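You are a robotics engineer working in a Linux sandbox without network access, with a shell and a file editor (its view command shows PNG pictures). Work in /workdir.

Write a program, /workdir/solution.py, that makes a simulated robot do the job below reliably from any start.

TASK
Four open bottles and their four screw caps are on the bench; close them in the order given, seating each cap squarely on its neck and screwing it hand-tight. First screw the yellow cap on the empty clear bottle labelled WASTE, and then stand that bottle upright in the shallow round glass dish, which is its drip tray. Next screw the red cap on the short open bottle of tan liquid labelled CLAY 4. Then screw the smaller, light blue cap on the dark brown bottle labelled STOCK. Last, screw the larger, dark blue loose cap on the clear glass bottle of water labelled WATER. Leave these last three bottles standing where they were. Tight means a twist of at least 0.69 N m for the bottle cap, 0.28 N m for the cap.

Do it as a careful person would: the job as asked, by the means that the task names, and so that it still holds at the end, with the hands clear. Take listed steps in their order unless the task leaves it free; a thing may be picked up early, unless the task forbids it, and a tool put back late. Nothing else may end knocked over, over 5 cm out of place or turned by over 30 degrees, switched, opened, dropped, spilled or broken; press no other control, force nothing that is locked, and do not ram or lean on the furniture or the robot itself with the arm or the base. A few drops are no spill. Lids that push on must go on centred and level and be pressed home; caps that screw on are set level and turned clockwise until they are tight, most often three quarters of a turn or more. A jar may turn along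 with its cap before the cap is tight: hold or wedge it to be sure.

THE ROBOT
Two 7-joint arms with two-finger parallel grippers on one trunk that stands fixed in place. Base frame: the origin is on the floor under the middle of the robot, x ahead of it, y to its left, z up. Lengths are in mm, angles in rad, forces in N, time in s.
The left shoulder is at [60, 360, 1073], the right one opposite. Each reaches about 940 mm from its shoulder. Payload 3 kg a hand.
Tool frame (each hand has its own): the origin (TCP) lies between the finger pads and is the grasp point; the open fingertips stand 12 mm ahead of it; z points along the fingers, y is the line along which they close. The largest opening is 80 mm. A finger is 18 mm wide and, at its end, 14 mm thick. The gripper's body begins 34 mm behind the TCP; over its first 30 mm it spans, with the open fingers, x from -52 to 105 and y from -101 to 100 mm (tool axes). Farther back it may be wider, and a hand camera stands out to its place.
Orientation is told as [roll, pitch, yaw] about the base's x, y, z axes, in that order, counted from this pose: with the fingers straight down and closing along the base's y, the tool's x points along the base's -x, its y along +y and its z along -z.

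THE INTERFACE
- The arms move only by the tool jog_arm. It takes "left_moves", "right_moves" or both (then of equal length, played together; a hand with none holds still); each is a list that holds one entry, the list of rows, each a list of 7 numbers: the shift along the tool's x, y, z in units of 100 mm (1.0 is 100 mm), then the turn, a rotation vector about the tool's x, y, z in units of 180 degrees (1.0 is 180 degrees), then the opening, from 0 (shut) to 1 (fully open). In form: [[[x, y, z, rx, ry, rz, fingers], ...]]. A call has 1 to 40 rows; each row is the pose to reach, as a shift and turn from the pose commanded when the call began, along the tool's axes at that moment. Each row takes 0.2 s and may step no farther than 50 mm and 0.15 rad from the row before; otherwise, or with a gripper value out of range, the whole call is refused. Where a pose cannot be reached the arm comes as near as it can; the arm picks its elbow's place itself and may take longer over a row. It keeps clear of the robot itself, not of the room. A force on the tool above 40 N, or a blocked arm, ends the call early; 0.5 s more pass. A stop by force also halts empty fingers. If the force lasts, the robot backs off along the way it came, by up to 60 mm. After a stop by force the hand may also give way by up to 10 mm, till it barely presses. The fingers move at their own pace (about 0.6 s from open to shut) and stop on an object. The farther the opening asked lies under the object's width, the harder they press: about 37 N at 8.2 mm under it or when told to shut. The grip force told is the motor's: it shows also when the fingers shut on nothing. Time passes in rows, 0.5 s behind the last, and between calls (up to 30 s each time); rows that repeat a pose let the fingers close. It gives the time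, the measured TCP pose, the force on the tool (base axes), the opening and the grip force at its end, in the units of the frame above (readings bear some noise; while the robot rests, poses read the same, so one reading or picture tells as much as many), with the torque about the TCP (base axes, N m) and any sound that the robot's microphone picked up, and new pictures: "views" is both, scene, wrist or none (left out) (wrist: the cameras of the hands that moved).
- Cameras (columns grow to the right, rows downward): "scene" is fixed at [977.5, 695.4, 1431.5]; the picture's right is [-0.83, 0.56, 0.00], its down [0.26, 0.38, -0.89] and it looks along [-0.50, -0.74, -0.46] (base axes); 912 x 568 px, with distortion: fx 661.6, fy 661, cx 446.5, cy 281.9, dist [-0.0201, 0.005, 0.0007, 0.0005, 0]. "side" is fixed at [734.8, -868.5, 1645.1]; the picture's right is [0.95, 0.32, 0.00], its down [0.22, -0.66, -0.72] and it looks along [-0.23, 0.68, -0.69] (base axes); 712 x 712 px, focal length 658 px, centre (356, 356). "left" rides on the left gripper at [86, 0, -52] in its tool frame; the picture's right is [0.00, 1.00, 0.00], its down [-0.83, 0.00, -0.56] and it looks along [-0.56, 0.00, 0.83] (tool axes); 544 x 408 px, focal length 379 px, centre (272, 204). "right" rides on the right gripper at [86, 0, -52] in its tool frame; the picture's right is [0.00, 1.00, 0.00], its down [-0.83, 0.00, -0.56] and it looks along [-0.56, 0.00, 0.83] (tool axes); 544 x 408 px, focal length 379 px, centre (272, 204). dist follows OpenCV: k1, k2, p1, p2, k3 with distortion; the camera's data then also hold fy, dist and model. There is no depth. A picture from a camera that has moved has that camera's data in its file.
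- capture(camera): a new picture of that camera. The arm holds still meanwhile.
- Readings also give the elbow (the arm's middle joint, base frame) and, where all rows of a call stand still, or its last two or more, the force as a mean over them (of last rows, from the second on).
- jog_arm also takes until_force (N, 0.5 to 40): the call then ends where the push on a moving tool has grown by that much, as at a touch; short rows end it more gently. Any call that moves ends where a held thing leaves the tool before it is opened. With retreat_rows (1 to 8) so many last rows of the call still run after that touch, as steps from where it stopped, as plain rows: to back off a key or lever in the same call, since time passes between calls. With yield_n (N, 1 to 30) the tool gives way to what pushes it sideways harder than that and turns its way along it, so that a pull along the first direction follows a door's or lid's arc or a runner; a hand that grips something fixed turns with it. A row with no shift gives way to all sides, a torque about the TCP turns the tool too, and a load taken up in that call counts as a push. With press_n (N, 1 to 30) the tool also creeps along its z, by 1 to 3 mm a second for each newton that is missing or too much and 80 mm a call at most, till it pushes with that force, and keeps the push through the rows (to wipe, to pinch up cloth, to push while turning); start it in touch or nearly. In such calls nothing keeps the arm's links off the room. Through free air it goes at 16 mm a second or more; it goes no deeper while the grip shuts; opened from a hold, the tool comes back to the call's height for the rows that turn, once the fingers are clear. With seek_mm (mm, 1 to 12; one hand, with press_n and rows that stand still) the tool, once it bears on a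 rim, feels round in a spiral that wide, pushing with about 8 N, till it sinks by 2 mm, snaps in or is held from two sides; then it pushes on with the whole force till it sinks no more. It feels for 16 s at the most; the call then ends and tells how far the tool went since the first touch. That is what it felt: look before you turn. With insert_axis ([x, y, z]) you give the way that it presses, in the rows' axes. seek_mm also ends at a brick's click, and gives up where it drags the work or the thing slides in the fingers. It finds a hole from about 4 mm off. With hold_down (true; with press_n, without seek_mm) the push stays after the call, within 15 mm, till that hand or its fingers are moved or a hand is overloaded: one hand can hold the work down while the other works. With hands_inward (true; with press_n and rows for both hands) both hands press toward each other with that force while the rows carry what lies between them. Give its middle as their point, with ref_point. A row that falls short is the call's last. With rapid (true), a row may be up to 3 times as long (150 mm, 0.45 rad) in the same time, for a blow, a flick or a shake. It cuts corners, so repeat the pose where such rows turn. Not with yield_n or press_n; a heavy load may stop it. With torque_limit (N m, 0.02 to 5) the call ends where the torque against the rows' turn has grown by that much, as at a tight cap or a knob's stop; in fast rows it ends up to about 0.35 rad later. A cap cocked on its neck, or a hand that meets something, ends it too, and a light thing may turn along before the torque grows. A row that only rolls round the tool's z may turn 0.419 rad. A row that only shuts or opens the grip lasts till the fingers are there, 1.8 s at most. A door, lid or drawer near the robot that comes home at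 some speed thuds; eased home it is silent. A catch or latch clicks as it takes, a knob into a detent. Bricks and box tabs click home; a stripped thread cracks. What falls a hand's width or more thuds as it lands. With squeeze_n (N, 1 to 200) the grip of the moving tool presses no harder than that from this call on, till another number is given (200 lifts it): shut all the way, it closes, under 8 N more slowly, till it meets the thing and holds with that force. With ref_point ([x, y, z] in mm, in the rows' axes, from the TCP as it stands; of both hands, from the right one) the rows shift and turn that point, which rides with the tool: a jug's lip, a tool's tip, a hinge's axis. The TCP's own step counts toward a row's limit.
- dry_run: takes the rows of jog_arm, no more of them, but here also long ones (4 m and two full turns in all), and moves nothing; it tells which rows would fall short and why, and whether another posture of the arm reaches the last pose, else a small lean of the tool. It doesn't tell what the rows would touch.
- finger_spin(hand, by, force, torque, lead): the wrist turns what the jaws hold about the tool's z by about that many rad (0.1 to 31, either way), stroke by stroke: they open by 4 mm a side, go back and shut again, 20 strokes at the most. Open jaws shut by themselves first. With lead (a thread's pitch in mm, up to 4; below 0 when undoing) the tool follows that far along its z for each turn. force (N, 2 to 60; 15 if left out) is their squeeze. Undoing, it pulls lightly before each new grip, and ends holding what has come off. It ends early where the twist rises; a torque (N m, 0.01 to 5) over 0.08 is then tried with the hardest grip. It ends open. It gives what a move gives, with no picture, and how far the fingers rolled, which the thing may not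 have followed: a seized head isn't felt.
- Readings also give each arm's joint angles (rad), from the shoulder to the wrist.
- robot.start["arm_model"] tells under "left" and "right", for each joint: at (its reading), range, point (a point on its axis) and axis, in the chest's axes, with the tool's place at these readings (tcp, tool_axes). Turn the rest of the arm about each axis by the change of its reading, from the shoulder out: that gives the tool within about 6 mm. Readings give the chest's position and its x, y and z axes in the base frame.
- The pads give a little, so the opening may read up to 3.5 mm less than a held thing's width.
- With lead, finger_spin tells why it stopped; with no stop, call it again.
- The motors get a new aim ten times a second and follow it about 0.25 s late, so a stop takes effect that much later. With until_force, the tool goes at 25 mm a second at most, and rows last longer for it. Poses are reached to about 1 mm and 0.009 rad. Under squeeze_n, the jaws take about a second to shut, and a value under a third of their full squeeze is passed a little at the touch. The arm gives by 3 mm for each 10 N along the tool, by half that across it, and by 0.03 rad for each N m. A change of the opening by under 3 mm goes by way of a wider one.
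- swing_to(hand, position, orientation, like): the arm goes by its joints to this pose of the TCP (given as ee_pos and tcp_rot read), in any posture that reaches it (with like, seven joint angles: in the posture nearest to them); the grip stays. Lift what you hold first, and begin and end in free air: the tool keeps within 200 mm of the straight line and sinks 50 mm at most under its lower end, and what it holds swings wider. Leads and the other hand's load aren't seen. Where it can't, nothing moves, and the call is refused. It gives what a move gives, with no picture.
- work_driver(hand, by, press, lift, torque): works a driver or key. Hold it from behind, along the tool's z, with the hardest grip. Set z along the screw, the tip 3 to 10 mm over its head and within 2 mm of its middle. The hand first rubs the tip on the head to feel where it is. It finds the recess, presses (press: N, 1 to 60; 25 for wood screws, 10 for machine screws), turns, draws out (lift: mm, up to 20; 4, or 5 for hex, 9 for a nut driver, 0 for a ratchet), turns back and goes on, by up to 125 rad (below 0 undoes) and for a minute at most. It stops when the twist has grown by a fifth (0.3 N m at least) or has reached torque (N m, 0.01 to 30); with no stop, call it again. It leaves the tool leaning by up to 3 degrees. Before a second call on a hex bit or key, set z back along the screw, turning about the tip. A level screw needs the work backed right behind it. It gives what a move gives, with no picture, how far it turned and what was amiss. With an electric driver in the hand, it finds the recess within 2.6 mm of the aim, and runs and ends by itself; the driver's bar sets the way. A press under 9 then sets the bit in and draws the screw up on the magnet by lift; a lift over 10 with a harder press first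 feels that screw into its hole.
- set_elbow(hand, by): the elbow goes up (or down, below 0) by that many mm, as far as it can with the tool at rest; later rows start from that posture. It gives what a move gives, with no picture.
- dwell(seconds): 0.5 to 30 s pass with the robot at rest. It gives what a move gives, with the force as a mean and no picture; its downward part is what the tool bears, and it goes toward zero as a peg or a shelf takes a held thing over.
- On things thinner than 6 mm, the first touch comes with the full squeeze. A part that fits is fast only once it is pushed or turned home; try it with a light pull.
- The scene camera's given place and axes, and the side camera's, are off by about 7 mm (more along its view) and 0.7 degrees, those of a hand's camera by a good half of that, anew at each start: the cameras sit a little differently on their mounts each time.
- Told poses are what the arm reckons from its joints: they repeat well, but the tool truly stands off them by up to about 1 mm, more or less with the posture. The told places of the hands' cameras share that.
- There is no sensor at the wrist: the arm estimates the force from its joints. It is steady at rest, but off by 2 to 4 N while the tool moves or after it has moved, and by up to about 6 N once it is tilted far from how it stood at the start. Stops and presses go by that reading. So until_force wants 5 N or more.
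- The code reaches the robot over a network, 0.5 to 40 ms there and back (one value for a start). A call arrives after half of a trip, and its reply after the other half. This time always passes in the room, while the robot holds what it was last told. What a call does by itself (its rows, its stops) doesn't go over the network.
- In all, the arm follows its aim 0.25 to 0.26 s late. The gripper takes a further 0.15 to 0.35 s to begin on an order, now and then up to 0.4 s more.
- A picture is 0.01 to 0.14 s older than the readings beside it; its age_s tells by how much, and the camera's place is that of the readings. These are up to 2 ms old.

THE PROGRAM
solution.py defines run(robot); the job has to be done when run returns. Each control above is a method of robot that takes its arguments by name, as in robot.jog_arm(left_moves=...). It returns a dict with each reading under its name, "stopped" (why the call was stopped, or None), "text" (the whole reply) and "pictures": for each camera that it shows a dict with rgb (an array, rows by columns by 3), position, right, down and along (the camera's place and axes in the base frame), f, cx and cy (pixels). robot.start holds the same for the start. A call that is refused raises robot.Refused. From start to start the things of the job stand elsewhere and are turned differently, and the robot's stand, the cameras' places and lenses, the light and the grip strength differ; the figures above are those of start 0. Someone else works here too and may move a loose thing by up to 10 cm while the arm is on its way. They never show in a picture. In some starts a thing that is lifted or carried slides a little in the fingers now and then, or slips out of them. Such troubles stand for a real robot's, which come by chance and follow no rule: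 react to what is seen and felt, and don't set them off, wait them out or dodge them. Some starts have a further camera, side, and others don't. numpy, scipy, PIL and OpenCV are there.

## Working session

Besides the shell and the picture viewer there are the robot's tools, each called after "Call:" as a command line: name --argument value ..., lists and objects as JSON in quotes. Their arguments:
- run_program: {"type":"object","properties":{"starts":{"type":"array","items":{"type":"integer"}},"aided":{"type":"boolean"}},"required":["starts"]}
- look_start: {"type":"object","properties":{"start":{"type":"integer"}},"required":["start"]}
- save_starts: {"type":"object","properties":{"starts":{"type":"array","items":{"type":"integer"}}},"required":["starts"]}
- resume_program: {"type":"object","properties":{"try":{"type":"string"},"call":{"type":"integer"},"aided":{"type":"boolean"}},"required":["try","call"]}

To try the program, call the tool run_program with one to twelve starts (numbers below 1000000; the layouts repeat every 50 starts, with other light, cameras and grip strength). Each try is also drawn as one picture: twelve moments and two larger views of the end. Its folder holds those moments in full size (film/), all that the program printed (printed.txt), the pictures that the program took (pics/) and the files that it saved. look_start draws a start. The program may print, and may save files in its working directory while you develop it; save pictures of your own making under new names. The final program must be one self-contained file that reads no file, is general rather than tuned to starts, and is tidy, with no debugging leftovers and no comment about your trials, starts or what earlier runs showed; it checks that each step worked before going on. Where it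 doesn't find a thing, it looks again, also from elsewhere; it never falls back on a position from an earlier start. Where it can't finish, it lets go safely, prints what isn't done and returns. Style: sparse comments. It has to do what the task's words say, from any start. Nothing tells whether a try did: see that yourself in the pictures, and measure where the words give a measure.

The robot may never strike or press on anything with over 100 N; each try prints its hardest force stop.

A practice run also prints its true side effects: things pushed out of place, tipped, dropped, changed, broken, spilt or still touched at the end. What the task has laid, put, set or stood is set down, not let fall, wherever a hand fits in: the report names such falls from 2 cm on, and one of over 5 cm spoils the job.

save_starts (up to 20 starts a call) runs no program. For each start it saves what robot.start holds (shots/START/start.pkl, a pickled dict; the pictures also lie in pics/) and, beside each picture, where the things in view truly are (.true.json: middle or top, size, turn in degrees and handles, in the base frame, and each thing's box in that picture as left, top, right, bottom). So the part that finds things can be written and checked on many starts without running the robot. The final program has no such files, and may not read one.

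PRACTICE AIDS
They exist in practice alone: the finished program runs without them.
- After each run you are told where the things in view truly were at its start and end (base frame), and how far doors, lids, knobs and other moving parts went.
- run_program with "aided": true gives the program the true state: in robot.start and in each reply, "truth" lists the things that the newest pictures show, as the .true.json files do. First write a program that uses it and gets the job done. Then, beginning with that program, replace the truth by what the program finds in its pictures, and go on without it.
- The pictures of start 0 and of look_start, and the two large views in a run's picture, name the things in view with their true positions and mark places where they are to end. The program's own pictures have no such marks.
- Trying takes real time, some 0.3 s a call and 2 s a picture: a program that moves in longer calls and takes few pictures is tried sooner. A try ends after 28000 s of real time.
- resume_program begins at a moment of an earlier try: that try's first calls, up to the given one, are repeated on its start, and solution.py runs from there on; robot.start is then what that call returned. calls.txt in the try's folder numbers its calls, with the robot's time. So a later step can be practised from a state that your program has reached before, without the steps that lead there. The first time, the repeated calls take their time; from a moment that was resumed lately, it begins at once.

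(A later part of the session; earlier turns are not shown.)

Call:
run_program --starts '[2000,2003,2007,2012,2016,2019,2023,2028,2037,2043,2048,2049]'

```text
start 2000: the program ran to its end; ended at 758 s after 375 calls; force stops 0; side effects: none; picture: runs/041_start2000/film.png
truly, at the start (base frame, mm): waste bottle middle [582.0, 72.0, 970.0], turned -176.0 degrees; petri dish middle [639.0, -504.0, 907.0], turned -153.0 degrees; sample bottle middle [680.0, 145.0, 957.0], turned -172.0 degrees; lab bottle middle [681.0, 27.0, 968.0], turned 8.0 degrees; water bottle middle [766.0, -96.0, 970.0], turned -94.0 degrees; bottle cap middle [620.0, -180.0, 913.0], turned -90.0 degrees; cap middle [620.0, -60.0, 913.0], turned -90.0 degrees; bottle cap middle [630.0, 280.0, 915.0], turned -90.0 degrees; long capillary tube middle [873.0, -346.0, 1072.0]; medium capillary tube middle [900.0, -230.0, 1072.0]; green capillary tube middle [884.0, -293.0, 1037.0]; bottle cap middle [700.0, 360.0, 913.0], turned -90.0 degrees; gas manifold middle [871.0, -215.0, 994.0], turned -90.0 degrees
truly, at the end (base frame, mm): waste bottle middle [638.0, -504.0, 974.0], turned 127.0 degrees; petri dish middle [639.0, -504.0, 907.0], turned -153.0 degrees; sample bottle middle [675.0, 142.0, 957.0], turned -179.0 degrees; lab bottle middle [681.0, 27.0, 968.0], turned 5.0 degrees; water bottle middle [766.0, -96.0, 970.0], turned -96.0 degrees; bottle cap middle [638.0, -504.0, 1034.0], turned -115.0 degrees
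truly, parts that move: centrifuge mains switch turns from -12 (shut) to 12 (open) degrees: -12 at the start, -12 to -12 on the way, -12 at the end; top drawer slides from 0 (shut) to 475 (open) mm: 0 at the start, 0 to 0 on the way, 0 at the end
The yellow cap is tight at about 1.16 N m.
The red cap is tight at about 1.43 N m.
The light blue cap is tight at about 0.51 N m.
The dark blue cap is tight at about 1.17 N m.
All four bottles are closed.

start 2003: the program ran to its end; ended at 786 s after 390 calls; force stops 0; side effects: none; picture: runs/041_start2003/film.png
truly, at the start (base frame, mm): waste bottle middle [656.0, 136.0, 970.0], turned -172.0 degrees; petri dish middle [613.0, -544.0, 907.0], turned 124.0 degrees; sample bottle middle [749.0, 102.0, 957.0], turned 3.0 degrees; lab bottle middle [707.0, -15.0, 968.0], turned -173.0 degrees; water bottle middle [727.0, -188.0, 970.0], turned 11.0 degrees; bottle cap middle [630.0, 230.0, 915.0], turned -90.0 degrees; bottle cap middle [700.0, 310.0, 913.0], turned -90.0 degrees; bottle cap middle [620.0, -230.0, 913.0], turned -90.0 degrees; cap middle [620.0, -110.0, 913.0], turned -90.0 degrees; tube cap middle [939.0, 270.0, 966.0], turned -90.0 degrees; tube cap middle [939.0, 310.0, 966.0], turned -90.0 degrees; sample tube middle [939.0, 270.0, 936.0], turned -90.0 degrees; tube cap middle [939.0, 350.0, 966.0], turned -90.0 degrees; long capillary tube middle [873.0, -396.0, 1072.0]; medium capillary tube middle [900.0, -280.0, 1072.0]; sample tube middle [939.0, 310.0, 936.0], turned -90.0 degrees
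truly, at the end (base frame, mm): waste bottle middle [613.0, -545.0, 974.0], turned 128.0 degrees; petri dish middle [613.0, -544.0, 907.0], turned 124.0 degrees; sample bottle middle [748.0, 103.0, 957.0], turned 0.0 degrees; lab bottle middle [708.0, -15.0, 968.0], turned -180.0 degrees; water bottle middle [726.0, -188.0, 970.0], turned 3.0 degrees; bottle cap middle [613.0, -545.0, 1034.0], turned -106.0 degrees
truly, parts that move: centrifuge mains switch turns from -12 (shut) to 12 (open) degrees: -12 at the start, -12 to -12 on the way, -12 at the end; top drawer slides from 0 (shut) to 475 (open) mm: 0 at the start, 0 to 0 on the way, 0 at the end
The yellow cap is tight at about 1.15 N m.
The red cap is tight at about 1.29 N m.
The light blue cap is tight at about 0.87 N m.
The dark blue cap is tight at about 1.08 N m.
All four bottles are closed.

start 2007: the program ran to its end; ended at 818 s after 424 calls; force stops 0; side effects: none; picture: runs/041_start2007/film.png
truly, at the start (base frame, mm): waste bottle middle [542.0, -36.0, 970.0], turned 178.0 degrees; petri dish middle [655.0, -507.0, 907.0], turned -177.0 degrees; sample bottle middle [632.0, 81.0, 957.0], turned -120.0 degrees; lab bottle middle [728.0, -6.0, 968.0], turned -88.0 degrees; water bottle middle [663.0, -144.0, 970.0], turned -29.0 degrees; long capillary tube middle [823.0, -446.0, 1072.0]; medium capillary tube middle [850.0, -330.0, 1072.0]; green capillary tube middle [834.0, -393.0, 1037.0]; bottle cap middle [580.0, 180.0, 915.0], turned -90.0 degrees; bottle cap middle [650.0, 260.0, 913.0], turned -90.0 degrees; bottle cap middle [570.0, -280.0, 913.0], turned -90.0 degrees; gas manifold middle [821.0, -315.0, 994.0], turned -90.0 degrees; vial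 head middle [847.0, -407.0, 995.0], turned -90.0 degrees; vial head middle [860.0, -347.0, 1000.0], turned -90.0 degrees; vial head middle [836.0, -468.0, 995.0], turned -90.0 degrees; vial head middle [869.0, -283.0, 998.0], turned -90.0 degrees
truly, at the end (base frame, mm): waste bottle middle [654.0, -507.0, 974.0], turned 129.0 degrees; petri dish middle [655.0, -507.0, 907.0], turned -177.0 degrees; sample bottle middle [630.0, 83.0, 957.0], turned -122.0 degrees; lab bottle middle [730.0, -8.0, 968.0], turned -94.0 degrees; water bottle middle [664.0, -145.0, 970.0], turned -30.0 degrees; bottle cap middle [654.0, -507.0, 1034.0], turned -98.0 degrees
truly, parts that move: centrifuge mains switch turns from -12 (shut) to 12 (open) degrees: -12 at the start, -12 to -12 on the way, -12 at the end; centrifuge lid turns from 0 (shut) to 100 (open) degrees: -0 at the start, -0 to -0 on the way, -0 at the end; centrifuge stop button slides from 0 (shut) to 3 (open) mm: -0 at the start, -0 to -0 on the way, -0 at the end; centrifuge start button slides from 0 (shut) to 3 (open) mm: -0 at the start, -0 to -0 on the way, -0 at the end; top drawer slides from 0 (shut) to 475 (open) mm: 0 at the start, 0 to 0 on the way, 0 at the end
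The yellow cap is tight at about 1.30 N m.
The red cap is tight at about 1.10 N m.
The light blue cap is tight at about 0.89 N m.
The dark blue cap is tight at about 1.18 N m.
All four bottles are closed.

start 2012: the program ran to its end; ended at 730 s after 350 calls; force stops 0; side effects: none; picture: runs/041_start2012/film.png
truly, at the start (base frame, mm): waste bottle middle [662.0, -27.0, 970.0], turned 10.0 degrees; petri dish middle [640.0, -486.0, 907.0], turned 157.0 degrees; sample bottle middle [584.0, 157.0, 957.0], turned 107.0 degrees; lab bottle middle [726.0, 79.0, 968.0], turned 17.0 degrees; water bottle middle [699.0, -190.0, 970.0], turned -56.0 degrees; bottle cap middle [580.0, 280.0, 915.0], turned -90.0 degrees; bottle cap middle [570.0, -180.0, 913.0], turned -90.0 degrees; bottle cap middle [650.0, 360.0, 913.0], turned -90.0 degrees; cap middle [570.0, -60.0, 913.0], turned -90.0 degrees; long capillary tube middle [823.0, -346.0, 1072.0]; green capillary tube middle [834.0, -293.0, 1037.0]; medium capillary tube middle [850.0, -230.0, 1072.0]; gas manifold middle [821.0, -215.0, 994.0], turned -90.0 degrees; vial head middle [847.0, -307.0, 995.0], turned -90.0 degrees; vial head middle [836.0, -368.0, 995.0], turned -90.0 degrees; vial head middle [861.0, -247.0, 1000.0], turned -90.0 degrees
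truly, at the end (base frame, mm): waste bottle middle [640.0, -486.0, 974.0], turned -38.0 degrees; petri dish middle [640.0, -486.0, 907.0], turned 157.0 degrees; sample bottle middle [587.0, 157.0, 957.0], turned 106.0 degrees; lab bottle middle [726.0, 80.0, 968.0], turned 17.0 degrees; water bottle middle [700.0, -192.0, 970.0], turned -64.0 degrees; bottle cap middle [640.0, -486.0, 1034.0], turned -131.0 degrees; bottle cap middle [587.0, 157.0, 1001.0], turned -14.0 degrees
truly, parts that move: centrifuge mains switch turns from -12 (shut) to 12 (open) degrees: -12 at the start, -12 to -12 on the way, -12 at the end; centrifuge lid turns from 0 (shut) to 100 (open) degrees: -0 at the start, -0 to -0 on the way, -0 at the end
The yellow cap is tight at about 1.18 N m.
The red cap is tight at about 1.62 N m.
The light blue cap is tight at about 0.76 N m.
The dark blue cap is tight at about 1.09 N m.
All four bottles are closed.

start 2016: the program ran to its end; ended at 934 s after 486 calls; force stops 0; side effects: none; picture: runs/041_start2016/film.png
truly, at the start (base frame, mm): waste bottle middle [664.0, 92.0, 970.0], turned -114.0 degrees; petri dish middle [765.0, -480.0, 907.0], turned 78.0 degrees; sample bottle middle [820.0, 150.0, 957.0], turned -90.0 degrees; lab bottle middle [803.0, 61.0, 968.0], turned -20.0 degrees; water bottle middle [661.0, -28.0, 970.0], turned -11.0 degrees; bottle cap middle [680.0, 230.0, 915.0], turned -90.0 degrees; bottle cap middle [670.0, -230.0, 913.0], turned -90.0 degrees; cap middle [670.0, -110.0, 913.0], turned -90.0 degrees; medium capillary tube middle [950.0, -280.0, 1072.0]; bottle cap middle [750.0, 310.0, 913.0], turned -90.0 degrees; long capillary tube middle [923.0, -396.0, 1072.0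]; green capillary tube middle [934.0, -343.0, 1037.0]; gas manifold middle [921.0, -265.0, 994.0], turned -90.0 degrees; vial head middle [961.0, -297.0, 1000.0], turned -90.0 degrees
truly, at the end (base frame, mm): waste bottle middle [764.0, -478.0, 974.0], turned -162.0 degrees; petri dish middle [765.0, -480.0, 907.0], turned 78.0 degrees; sample bottle middle [820.0, 150.0, 957.0], turned -96.0 degrees; lab bottle middle [802.0, 60.0, 968.0], turned -25.0 degrees; water bottle middle [652.0, -31.0, 970.0], turned -16.0 degrees
truly, parts that move: centrifuge mains switch turns from -12 (shut) to 12 (open) degrees: -12 at the start, -12 to -12 on the way, -12 at the end; top drawer slides from 0 (shut) to 475 (open) mm: 0 at the start, 0 to 0 on the way, 0 at the end
The yellow cap is tight at about 1.28 N m.
The red cap is tight at about 0.95 N m.
The light blue cap is tight at about 0.98 N m.
The dark blue cap is tight at about 1.23 N m.
All four bottles are closed.

start 2019: the program ran to its end; ended at 846 s after 430 calls; force stops 0; side effects: none; picture: runs/041_start2019/film.png
truly, at the start (base frame, mm): waste bottle middle [599.0, 77.0, 970.0], turned 30.0 degrees; petri dish middle [707.0, -427.0, 907.0], turned 74.0 degrees; sample bottle middle [736.0, 47.0, 957.0], turned -170.0 degrees; lab bottle middle [725.0, -84.0, 968.0], turned 113.0 degrees; water bottle middle [747.0, -294.0, 970.0], turned -23.0 degrees; bottle cap middle [620.0, -280.0, 913.0], turned -90.0 degrees; cap middle [620.0, -160.0, 913.0], turned -90.0 degrees; bottle cap middle [630.0, 180.0, 915.0], turned -90.0 degrees; bottle cap middle [700.0, 260.0, 913.0], turned -90.0 degrees; medium capillary tube middle [900.0, -329.0, 1072.0]; long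 capillary tube middle [873.0, -446.0, 1072.0]; green capillary tube middle [884.0, -393.0, 1037.0]; gas manifold middle [872.0, -315.0, 994.0], turned -90.0 degrees; vial head middle [911.0, -346.0, 1000.0], turned -90.0 degrees; vial head middle [919.0, -283.0, 998.0], turned -90.0 degrees; vial head middle [897.0, -407.0, 995.0], turned -90.0 degrees
truly, at the end (base frame, mm): waste bottle middle [707.0, -427.0, 974.0], turned -29.0 degrees; petri dish middle [707.0, -427.0, 907.0], turned 74.0 degrees; sample bottle middle [736.0, 48.0, 957.0], turned -172.0 degrees; lab bottle middle [725.0, -84.0, 968.0], turned 108.0 degrees; water bottle middle [747.0, -293.0, 970.0], turned -26.0 degrees
truly, parts that move: centrifuge mains switch turns from -12 (shut) to 12 (open) degrees: -12 at the start, -12 to -12 on the way, -12 at the end; centrifuge stop button slides from 0 (shut) to 3 (open) mm: -0 at the start, -0 to -0 on the way, -0 at the end; top drawer slides from 0 (shut) to 475 (open) mm: 0 at the start, 0 to 0 on the way, 0 at the end
The yellow cap is tight at about 1.37 N m.
The red cap is tight at about 1.36 N m.
The light blue cap is tight at about 0.72 N m.
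The dark blue cap is tight at about 1.06 N m.
All four bottles are closed.

start 2023: the program ran to its end; ended at 834 s after 421 calls; force stops 0; side effects: none; picture: runs/041_start2023/film.png
truly, at the start (base frame, mm): waste bottle middle [578.0, 77.0, 970.0], turned -92.0 degrees; petri dish middle [745.0, -558.0, 907.0], turned 4.0 degrees; sample bottle middle [751.0, 85.0, 957.0], turned -170.0 degrees; lab bottle middle [725.0, -76.0, 968.0], turned -159.0 degrees; water bottle middle [749.0, -218.0, 970.0], turned 66.0 degrees; bottle cap middle [620.0, -230.0, 913.0], turned -90.0 degrees; cap middle [620.0, -110.0, 913.0], turned -90.0 degrees; bottle cap middle [630.0, 230.0, 915.0], turned -90.0 degrees; bottle cap middle [700.0, 310.0, 913.0], turned -90.0 degrees; tube cap middle [939.0, 270.0, 966.0], turned -90.0 degrees; tube cap middle [939.0, 310.0, 966.0], turned -90.0 degrees; tube cap middle [939.0, 350.0, 966.0], turned -90.0 degrees; sample tube middle [939.0, 270.0, 936.0], turned -90.0 degrees; sample tube middle [939.0, 310.0, 936.0], turned -90.0 degrees; tube cap middle [939.0, 390.0, 966.0], turned -90.0 degrees; tube stand middle [920.0, 330.0, 915.0], turned -90.0 degrees
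truly, at the end (base frame, mm): waste bottle middle [746.0, -558.0, 974.0], turned -161.0 degrees; petri dish middle [745.0, -558.0, 907.0], turned 4.0 degrees; sample bottle middle [739.0, 90.0, 957.0], turned -177.0 degrees; lab bottle middle [727.0, -74.0, 968.0], turned -162.0 degrees; water bottle middle [750.0, -218.0, 970.0], turned 52.0 degrees
truly, parts that move: centrifuge mains switch turns from -12 (shut) to 12 (open) degrees: -12 at the start, -12 to -12 on the way, -12 at the end; top drawer slides from 0 (shut) to 475 (open) mm: 0 at the start, 0 to 0 on the way, 0 at the end
The yellow cap is tight at about 1.23 N m.
The red cap is tight at about 1.17 N m.
The light blue cap is tight at about 0.58 N m.
The dark blue cap is tight at about 1.10 N m.
All four bottles are closed.

start 2028: the program ran to its end; ended at 942 s after 492 calls; force stops 0; side effects: none; picture: runs/041_start2028/film.png
truly, at the start (base frame, mm): waste bottle middle [717.0, -26.0, 970.0], turned -84.0 degrees; petri dish middle [687.0, -357.0, 907.0], turned 79.0 degrees; sample bottle middle [741.0, 132.0, 957.0], turned 145.0 degrees; lab bottle middle [841.0, 17.0, 968.0], turned 63.0 degrees; water bottle middle [803.0, -199.0, 970.0], turned -68.0 degrees; bottle cap middle [680.0, 230.0, 915.0], turned -90.0 degrees; bottle cap middle [670.0, -230.0, 913.0], turned -90.0 degrees; cap middle [670.0, -110.0, 913.0], turned -90.0 degrees; bottle cap middle [750.0, 310.0, 913.0], turned -90.0 degrees
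truly, at the end (base frame, mm): waste bottle middle [685.0, -357.0, 974.0], turned -111.0 degrees; petri dish middle [687.0, -357.0, 907.0], turned 79.0 degrees; sample bottle middle [742.0, 131.0, 957.0], turned 134.0 degrees; lab bottle middle [842.0, 14.0, 968.0], turned 56.0 degrees; water bottle middle [804.0, -200.0, 970.0], turned -70.0 degrees
truly, parts that move: centrifuge mains switch turns from -12 (shut) to 12 (open) degrees: -12 at the start, -12 to -12 on the way, -12 at the end; centrifuge lid turns from 0 (shut) to 100 (open) degrees: -0 at the start, -0 to -0 on the way, -0 at the end
The yellow cap is tight at about 1.36 N m.
The red cap is tight at about 1.18 N m.
The light blue cap is tight at about 0.95 N m.
The dark blue cap is tight at about 1.11 N m.
All four bottles are closed.

start 2037: the program ran to its end; ended at 938 s after 477 calls; force stops 0; side effects: none; picture: runs/041_start2037/film.png
truly, at the start (base frame, mm): waste bottle middle [639.0, -50.0, 970.0], turned -44.0 degrees; petri dish middle [661.0, -563.0, 907.0], turned -48.0 degrees; sample bottle middle [786.0, 76.0, 957.0], turned -75.0 degrees; lab bottle middle [777.0, -26.0, 968.0], turned -138.0 degrees; water bottle middle [802.0, -197.0, 970.0], turned 170.0 degrees; bottle cap middle [670.0, -280.0, 913.0], turned -90.0 degrees; cap middle [670.0, -160.0, 913.0], turned -90.0 degrees; bottle cap middle [680.0, 180.0, 915.0], turned -90.0 degrees; medium capillary tube middle [950.0, -329.0, 1072.0]; long capillary tube middle [923.0, -446.0, 1072.0]; green capillary tube middle [934.0, -393.0, 1037.0]; gas manifold middle [922.0, -315.0, 994.0], turned -90.0 degrees; bottle cap middle [750.0, 260.0, 913.0], turned -90.0 degrees;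 vial head middle [961.0, -346.0, 1000.0], turned -90.0 degrees; vial head middle [969.0, -283.0, 998.0], turned -90.0 degrees; vial head middle [947.0, -407.0, 995.0], turned -90.0 degrees
truly, at the end (base frame, mm): waste bottle middle [660.0, -563.0, 974.0], turned -92.0 degrees; petri dish middle [661.0, -563.0, 907.0], turned -48.0 degrees; sample bottle middle [786.0, 76.0, 957.0], turned -79.0 degrees; lab bottle middle [777.0, -24.0, 968.0], turned -141.0 degrees; water bottle middle [803.0, -194.0, 970.0], turned 168.0 degrees; bottle cap middle [660.0, -563.0, 1034.0], turned -97.0 degrees
truly, parts that move: centrifuge lid turns from 0 (shut) to 100 (open) degrees: -0 at the start, -0 to -0 on the way, -0 at the end; top drawer slides from 0 (shut) to 475 (open) mm: 0 at the start, 0 to 0 on the way, 0 at the end
The yellow cap is tight at about 1.28 N m.
The red cap is tight at about 1.43 N m.
The light blue cap is tight at about 0.77 N m.
Trying again: the WATER bottle slipped out of the fingers.
The dark blue cap is tight at about 1.16 N m.
All four bottles are closed.

start 2043: the program ran to its end; ended at 985 s after 521 calls; force stops 0; side effects: none; picture: runs/041_start2043/film.png
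truly, at the start (base frame, mm): waste bottle middle [633.0, 108.0, 970.0], turned -156.0 degrees; petri dish middle [715.0, -373.0, 907.0], turned -117.0 degrees; sample bottle middle [820.0, 129.0, 957.0], turned -56.0 degrees; lab bottle middle [832.0, 9.0, 968.0], turned -49.0 degrees; water bottle middle [797.0, -244.0, 970.0], turned -132.0 degrees; bottle cap middle [670.0, -230.0, 913.0], turned -90.0 degrees; bottle cap middle [680.0, 230.0, 915.0], turned -90.0 degrees; cap middle [670.0, -110.0, 913.0], turned -90.0 degrees; medium capillary tube middle [950.0, -280.0, 1072.0]; long capillary tube middle [923.0, -396.0, 1072.0]; green capillary tube middle [934.0, -343.0, 1037.0]; bottle cap middle [750.0, 310.0, 913.0], turned -90.0 degrees; gas manifold middle [921.0, -265.0, 994.0], turned -90.0 degrees; vial head middle [961.0, -297.0, 1000.0], turned -90.0 degrees
truly, at the end (base frame, mm): waste bottle middle [715.0, -373.0, 974.0], turned 163.0 degrees; petri dish middle [715.0, -373.0, 907.0], turned -117.0 degrees; sample bottle middle [821.0, 128.0, 957.0], turned -79.0 degrees; lab bottle middle [835.0, 10.0, 968.0], turned -55.0 degrees; water bottle middle [799.0, -245.0, 970.0], turned -137.0 degrees
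truly, parts that move: centrifuge mains switch turns from -12 (shut) to 12 (open) degrees: -12 at the start, -12 to -12 on the way, -12 at the end; centrifuge lid turns from 0 (shut) to 100 (open) degrees: -0 at the start, -0 to -0 on the way, -0 at the end; top drawer slides from 0 (shut) to 475 (open) mm: 0 at the start, 0 to 0 on the way, 0 at the end
The yellow cap is tight at about 1.31 N m.
The red cap is tight at about 1.03 N m.
The light blue cap is tight at about 0.55 N m.
The dark blue cap is tight at about 1.15 N m.
All four bottles are closed.

start 2048: the program ran to its end; ended at 745 s after 360 calls; force stops 0; side effects: none; picture: runs/041_start2048/film.png
truly, at the start (base frame, mm): waste bottle middle [612.0, 19.0, 970.0], turned -106.0 degrees; petri dish middle [659.0, -285.0, 907.0], turned -93.0 degrees; sample bottle middle [704.0, 189.0, 957.0], turned 41.0 degrees; lab bottle middle [732.0, 69.0, 968.0], turned 23.0 degrees; water bottle middle [726.0, -86.0, 970.0], turned -111.0 degrees; long capillary tube middle [873.0, -346.0, 1072.0]; bottle cap middle [620.0, -180.0, 913.0], turned -90.0 degrees; green capillary tube middle [884.0, -293.0, 1037.0]; medium capillary tube middle [900.0, -229.0, 1072.0]; gas manifold middle [872.0, -215.0, 994.0], turned -90.0 degrees; vial head middle [897.0, -307.0, 995.0], turned -90.0 degrees; vial head middle [887.0, -368.0, 995.0], turned -90.0 degrees; bottle cap middle [630.0, 280.0, 915.0], turned -90.0 degrees; vial head middle [911.0, -246.0, 1000.0], turned -90.0 degrees; cap middle [620.0, -60.0, 913.0], turned -90.0 degrees; glass vial middle [898.0, -307.0, 958.0], turned -90.0 degrees
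truly, at the end (base frame, mm): waste bottle middle [657.0, -285.0, 974.0], turned -139.0 degrees; petri dish middle [659.0, -285.0, 907.0], turned -93.0 degrees; sample bottle middle [704.0, 190.0, 957.0], turned 34.0 degrees; lab bottle middle [732.0, 71.0, 968.0], turned 24.0 degrees; water bottle middle [726.0, -84.0, 970.0], turned -115.0 degrees
truly, parts that move: centrifuge lid turns from 0 (shut) to 100 (open) degrees: -0 at the start, -0 to -0 on the way, -0 at the end; top drawer slides from 0 (shut) to 475 (open) mm: 0 at the start, 0 to 0 on the way, 0 at the end
The yellow cap is tight at about 0.97 N m.
The red cap is tight at about 1.21 N m.
The light blue cap is tight at about 0.67 N m.
The dark blue cap is tight at about 1.12 N m.
All four bottles are closed.

start 2049: the program ran to its end; ended at 776 s after 378 calls; force stops 0; side effects: none; picture: runs/041_start2049/film.png
truly, at the start (base frame, mm): waste bottle middle [630.0, 111.0, 970.0], turned 180.0 degrees; petri dish middle [793.0, -535.0, 907.0], turned 2.0 degrees; sample bottle middle [725.0, 207.0, 957.0], turned 159.0 degrees; lab bottle middle [733.0, 72.0, 968.0], turned -129.0 degrees; water bottle middle [767.0, -72.0, 970.0], turned 176.0 degrees; bottle cap middle [620.0, -180.0, 913.0], turned -90.0 degrees; bottle cap middle [630.0, 280.0, 915.0], turned -90.0 degrees; cap middle [620.0, -60.0, 913.0], turned -90.0 degrees; medium capillary tube middle [900.0, -230.0, 1072.0]; bottle cap middle [700.0, 360.0, 913.0], turned -90.0 degrees; long capillary tube middle [873.0, -346.0, 1072.0]; green capillary tube middle [884.0, -293.0, 1037.0]; gas manifold middle [871.0, -215.0, 994.0], turned -90.0 degrees
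truly, at the end (base frame, mm): waste bottle middle [792.0, -536.0, 974.0], turned 121.0 degrees; petri dish middle [793.0, -535.0, 907.0], turned 2.0 degrees; sample bottle middle [719.0, 209.0, 957.0], turned 146.0 degrees; lab bottle middle [734.0, 71.0, 968.0], turned -134.0 degrees; water bottle middle [768.0, -71.0, 970.0], turned 172.0 degrees
truly, parts that move: centrifuge mains switch turns from -12 (shut) to 12 (open) degrees: -12 at the start, -12 to -12 on the way, -12 at the end; top drawer slides from 0 (shut) to 475 (open) mm: 0 at the start, 0 to 0 on the way, 0 at the end
The yellow cap is tight at about 1.26 N m.
The red cap is tight at about 1.45 N m.
The light blue cap is tight at about 0.92 N m.
The dark blue cap is tight at about 1.25 N m.
All four bottles are closed.
```

```bash
cd /workdir; cp solution.py dev/final_candidate_3.py; cat dev/ends.py; python3 dev/ends.py 041; ls runs/041_start2037 runs/041_start2037/film
```

```text
import sys,glob,re
from PIL import Image,ImageDraw
runs=sorted(glob.glob(f'runs/{sys.argv[1]}_start*'),key=lambda r:int(r.split('start')[1]))
n=3;W,H=272,204
M=Image.new('RGB',(2*n*W,H*((len(runs)+1)//2)))
for i,r in enumerate(runs):
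    ps=sorted(glob.glob(r+'/pics/*.png'),key=lambda p:int(re.findall(r'(\d+)_\w+\.png',p)[0]))[-n:]
    for k,p in enumerate(ps):
        im=Image.open(p).convert('RGB').resize((W,H),Image.LANCZOS)
        ImageDraw.Draw(im).text((3,3),r.split('_')[1],fill=(255,0,0))
        M.paste(im,((i%2*n+k)*W,i//2*H))
M.save('v/ends.png')
runs/041_start2037:
calls.txt
film
film.png
pics
printed.txt
solution.py

runs/041_start2037/film:
00_0s.png
01_38s.png
02_64s.png
03_112s.png
04_171s.png
05_221s.png
06_312s.png
07_396s.png
08_547s.png
09_754s.png
10_838s.png
11_938s.png
```

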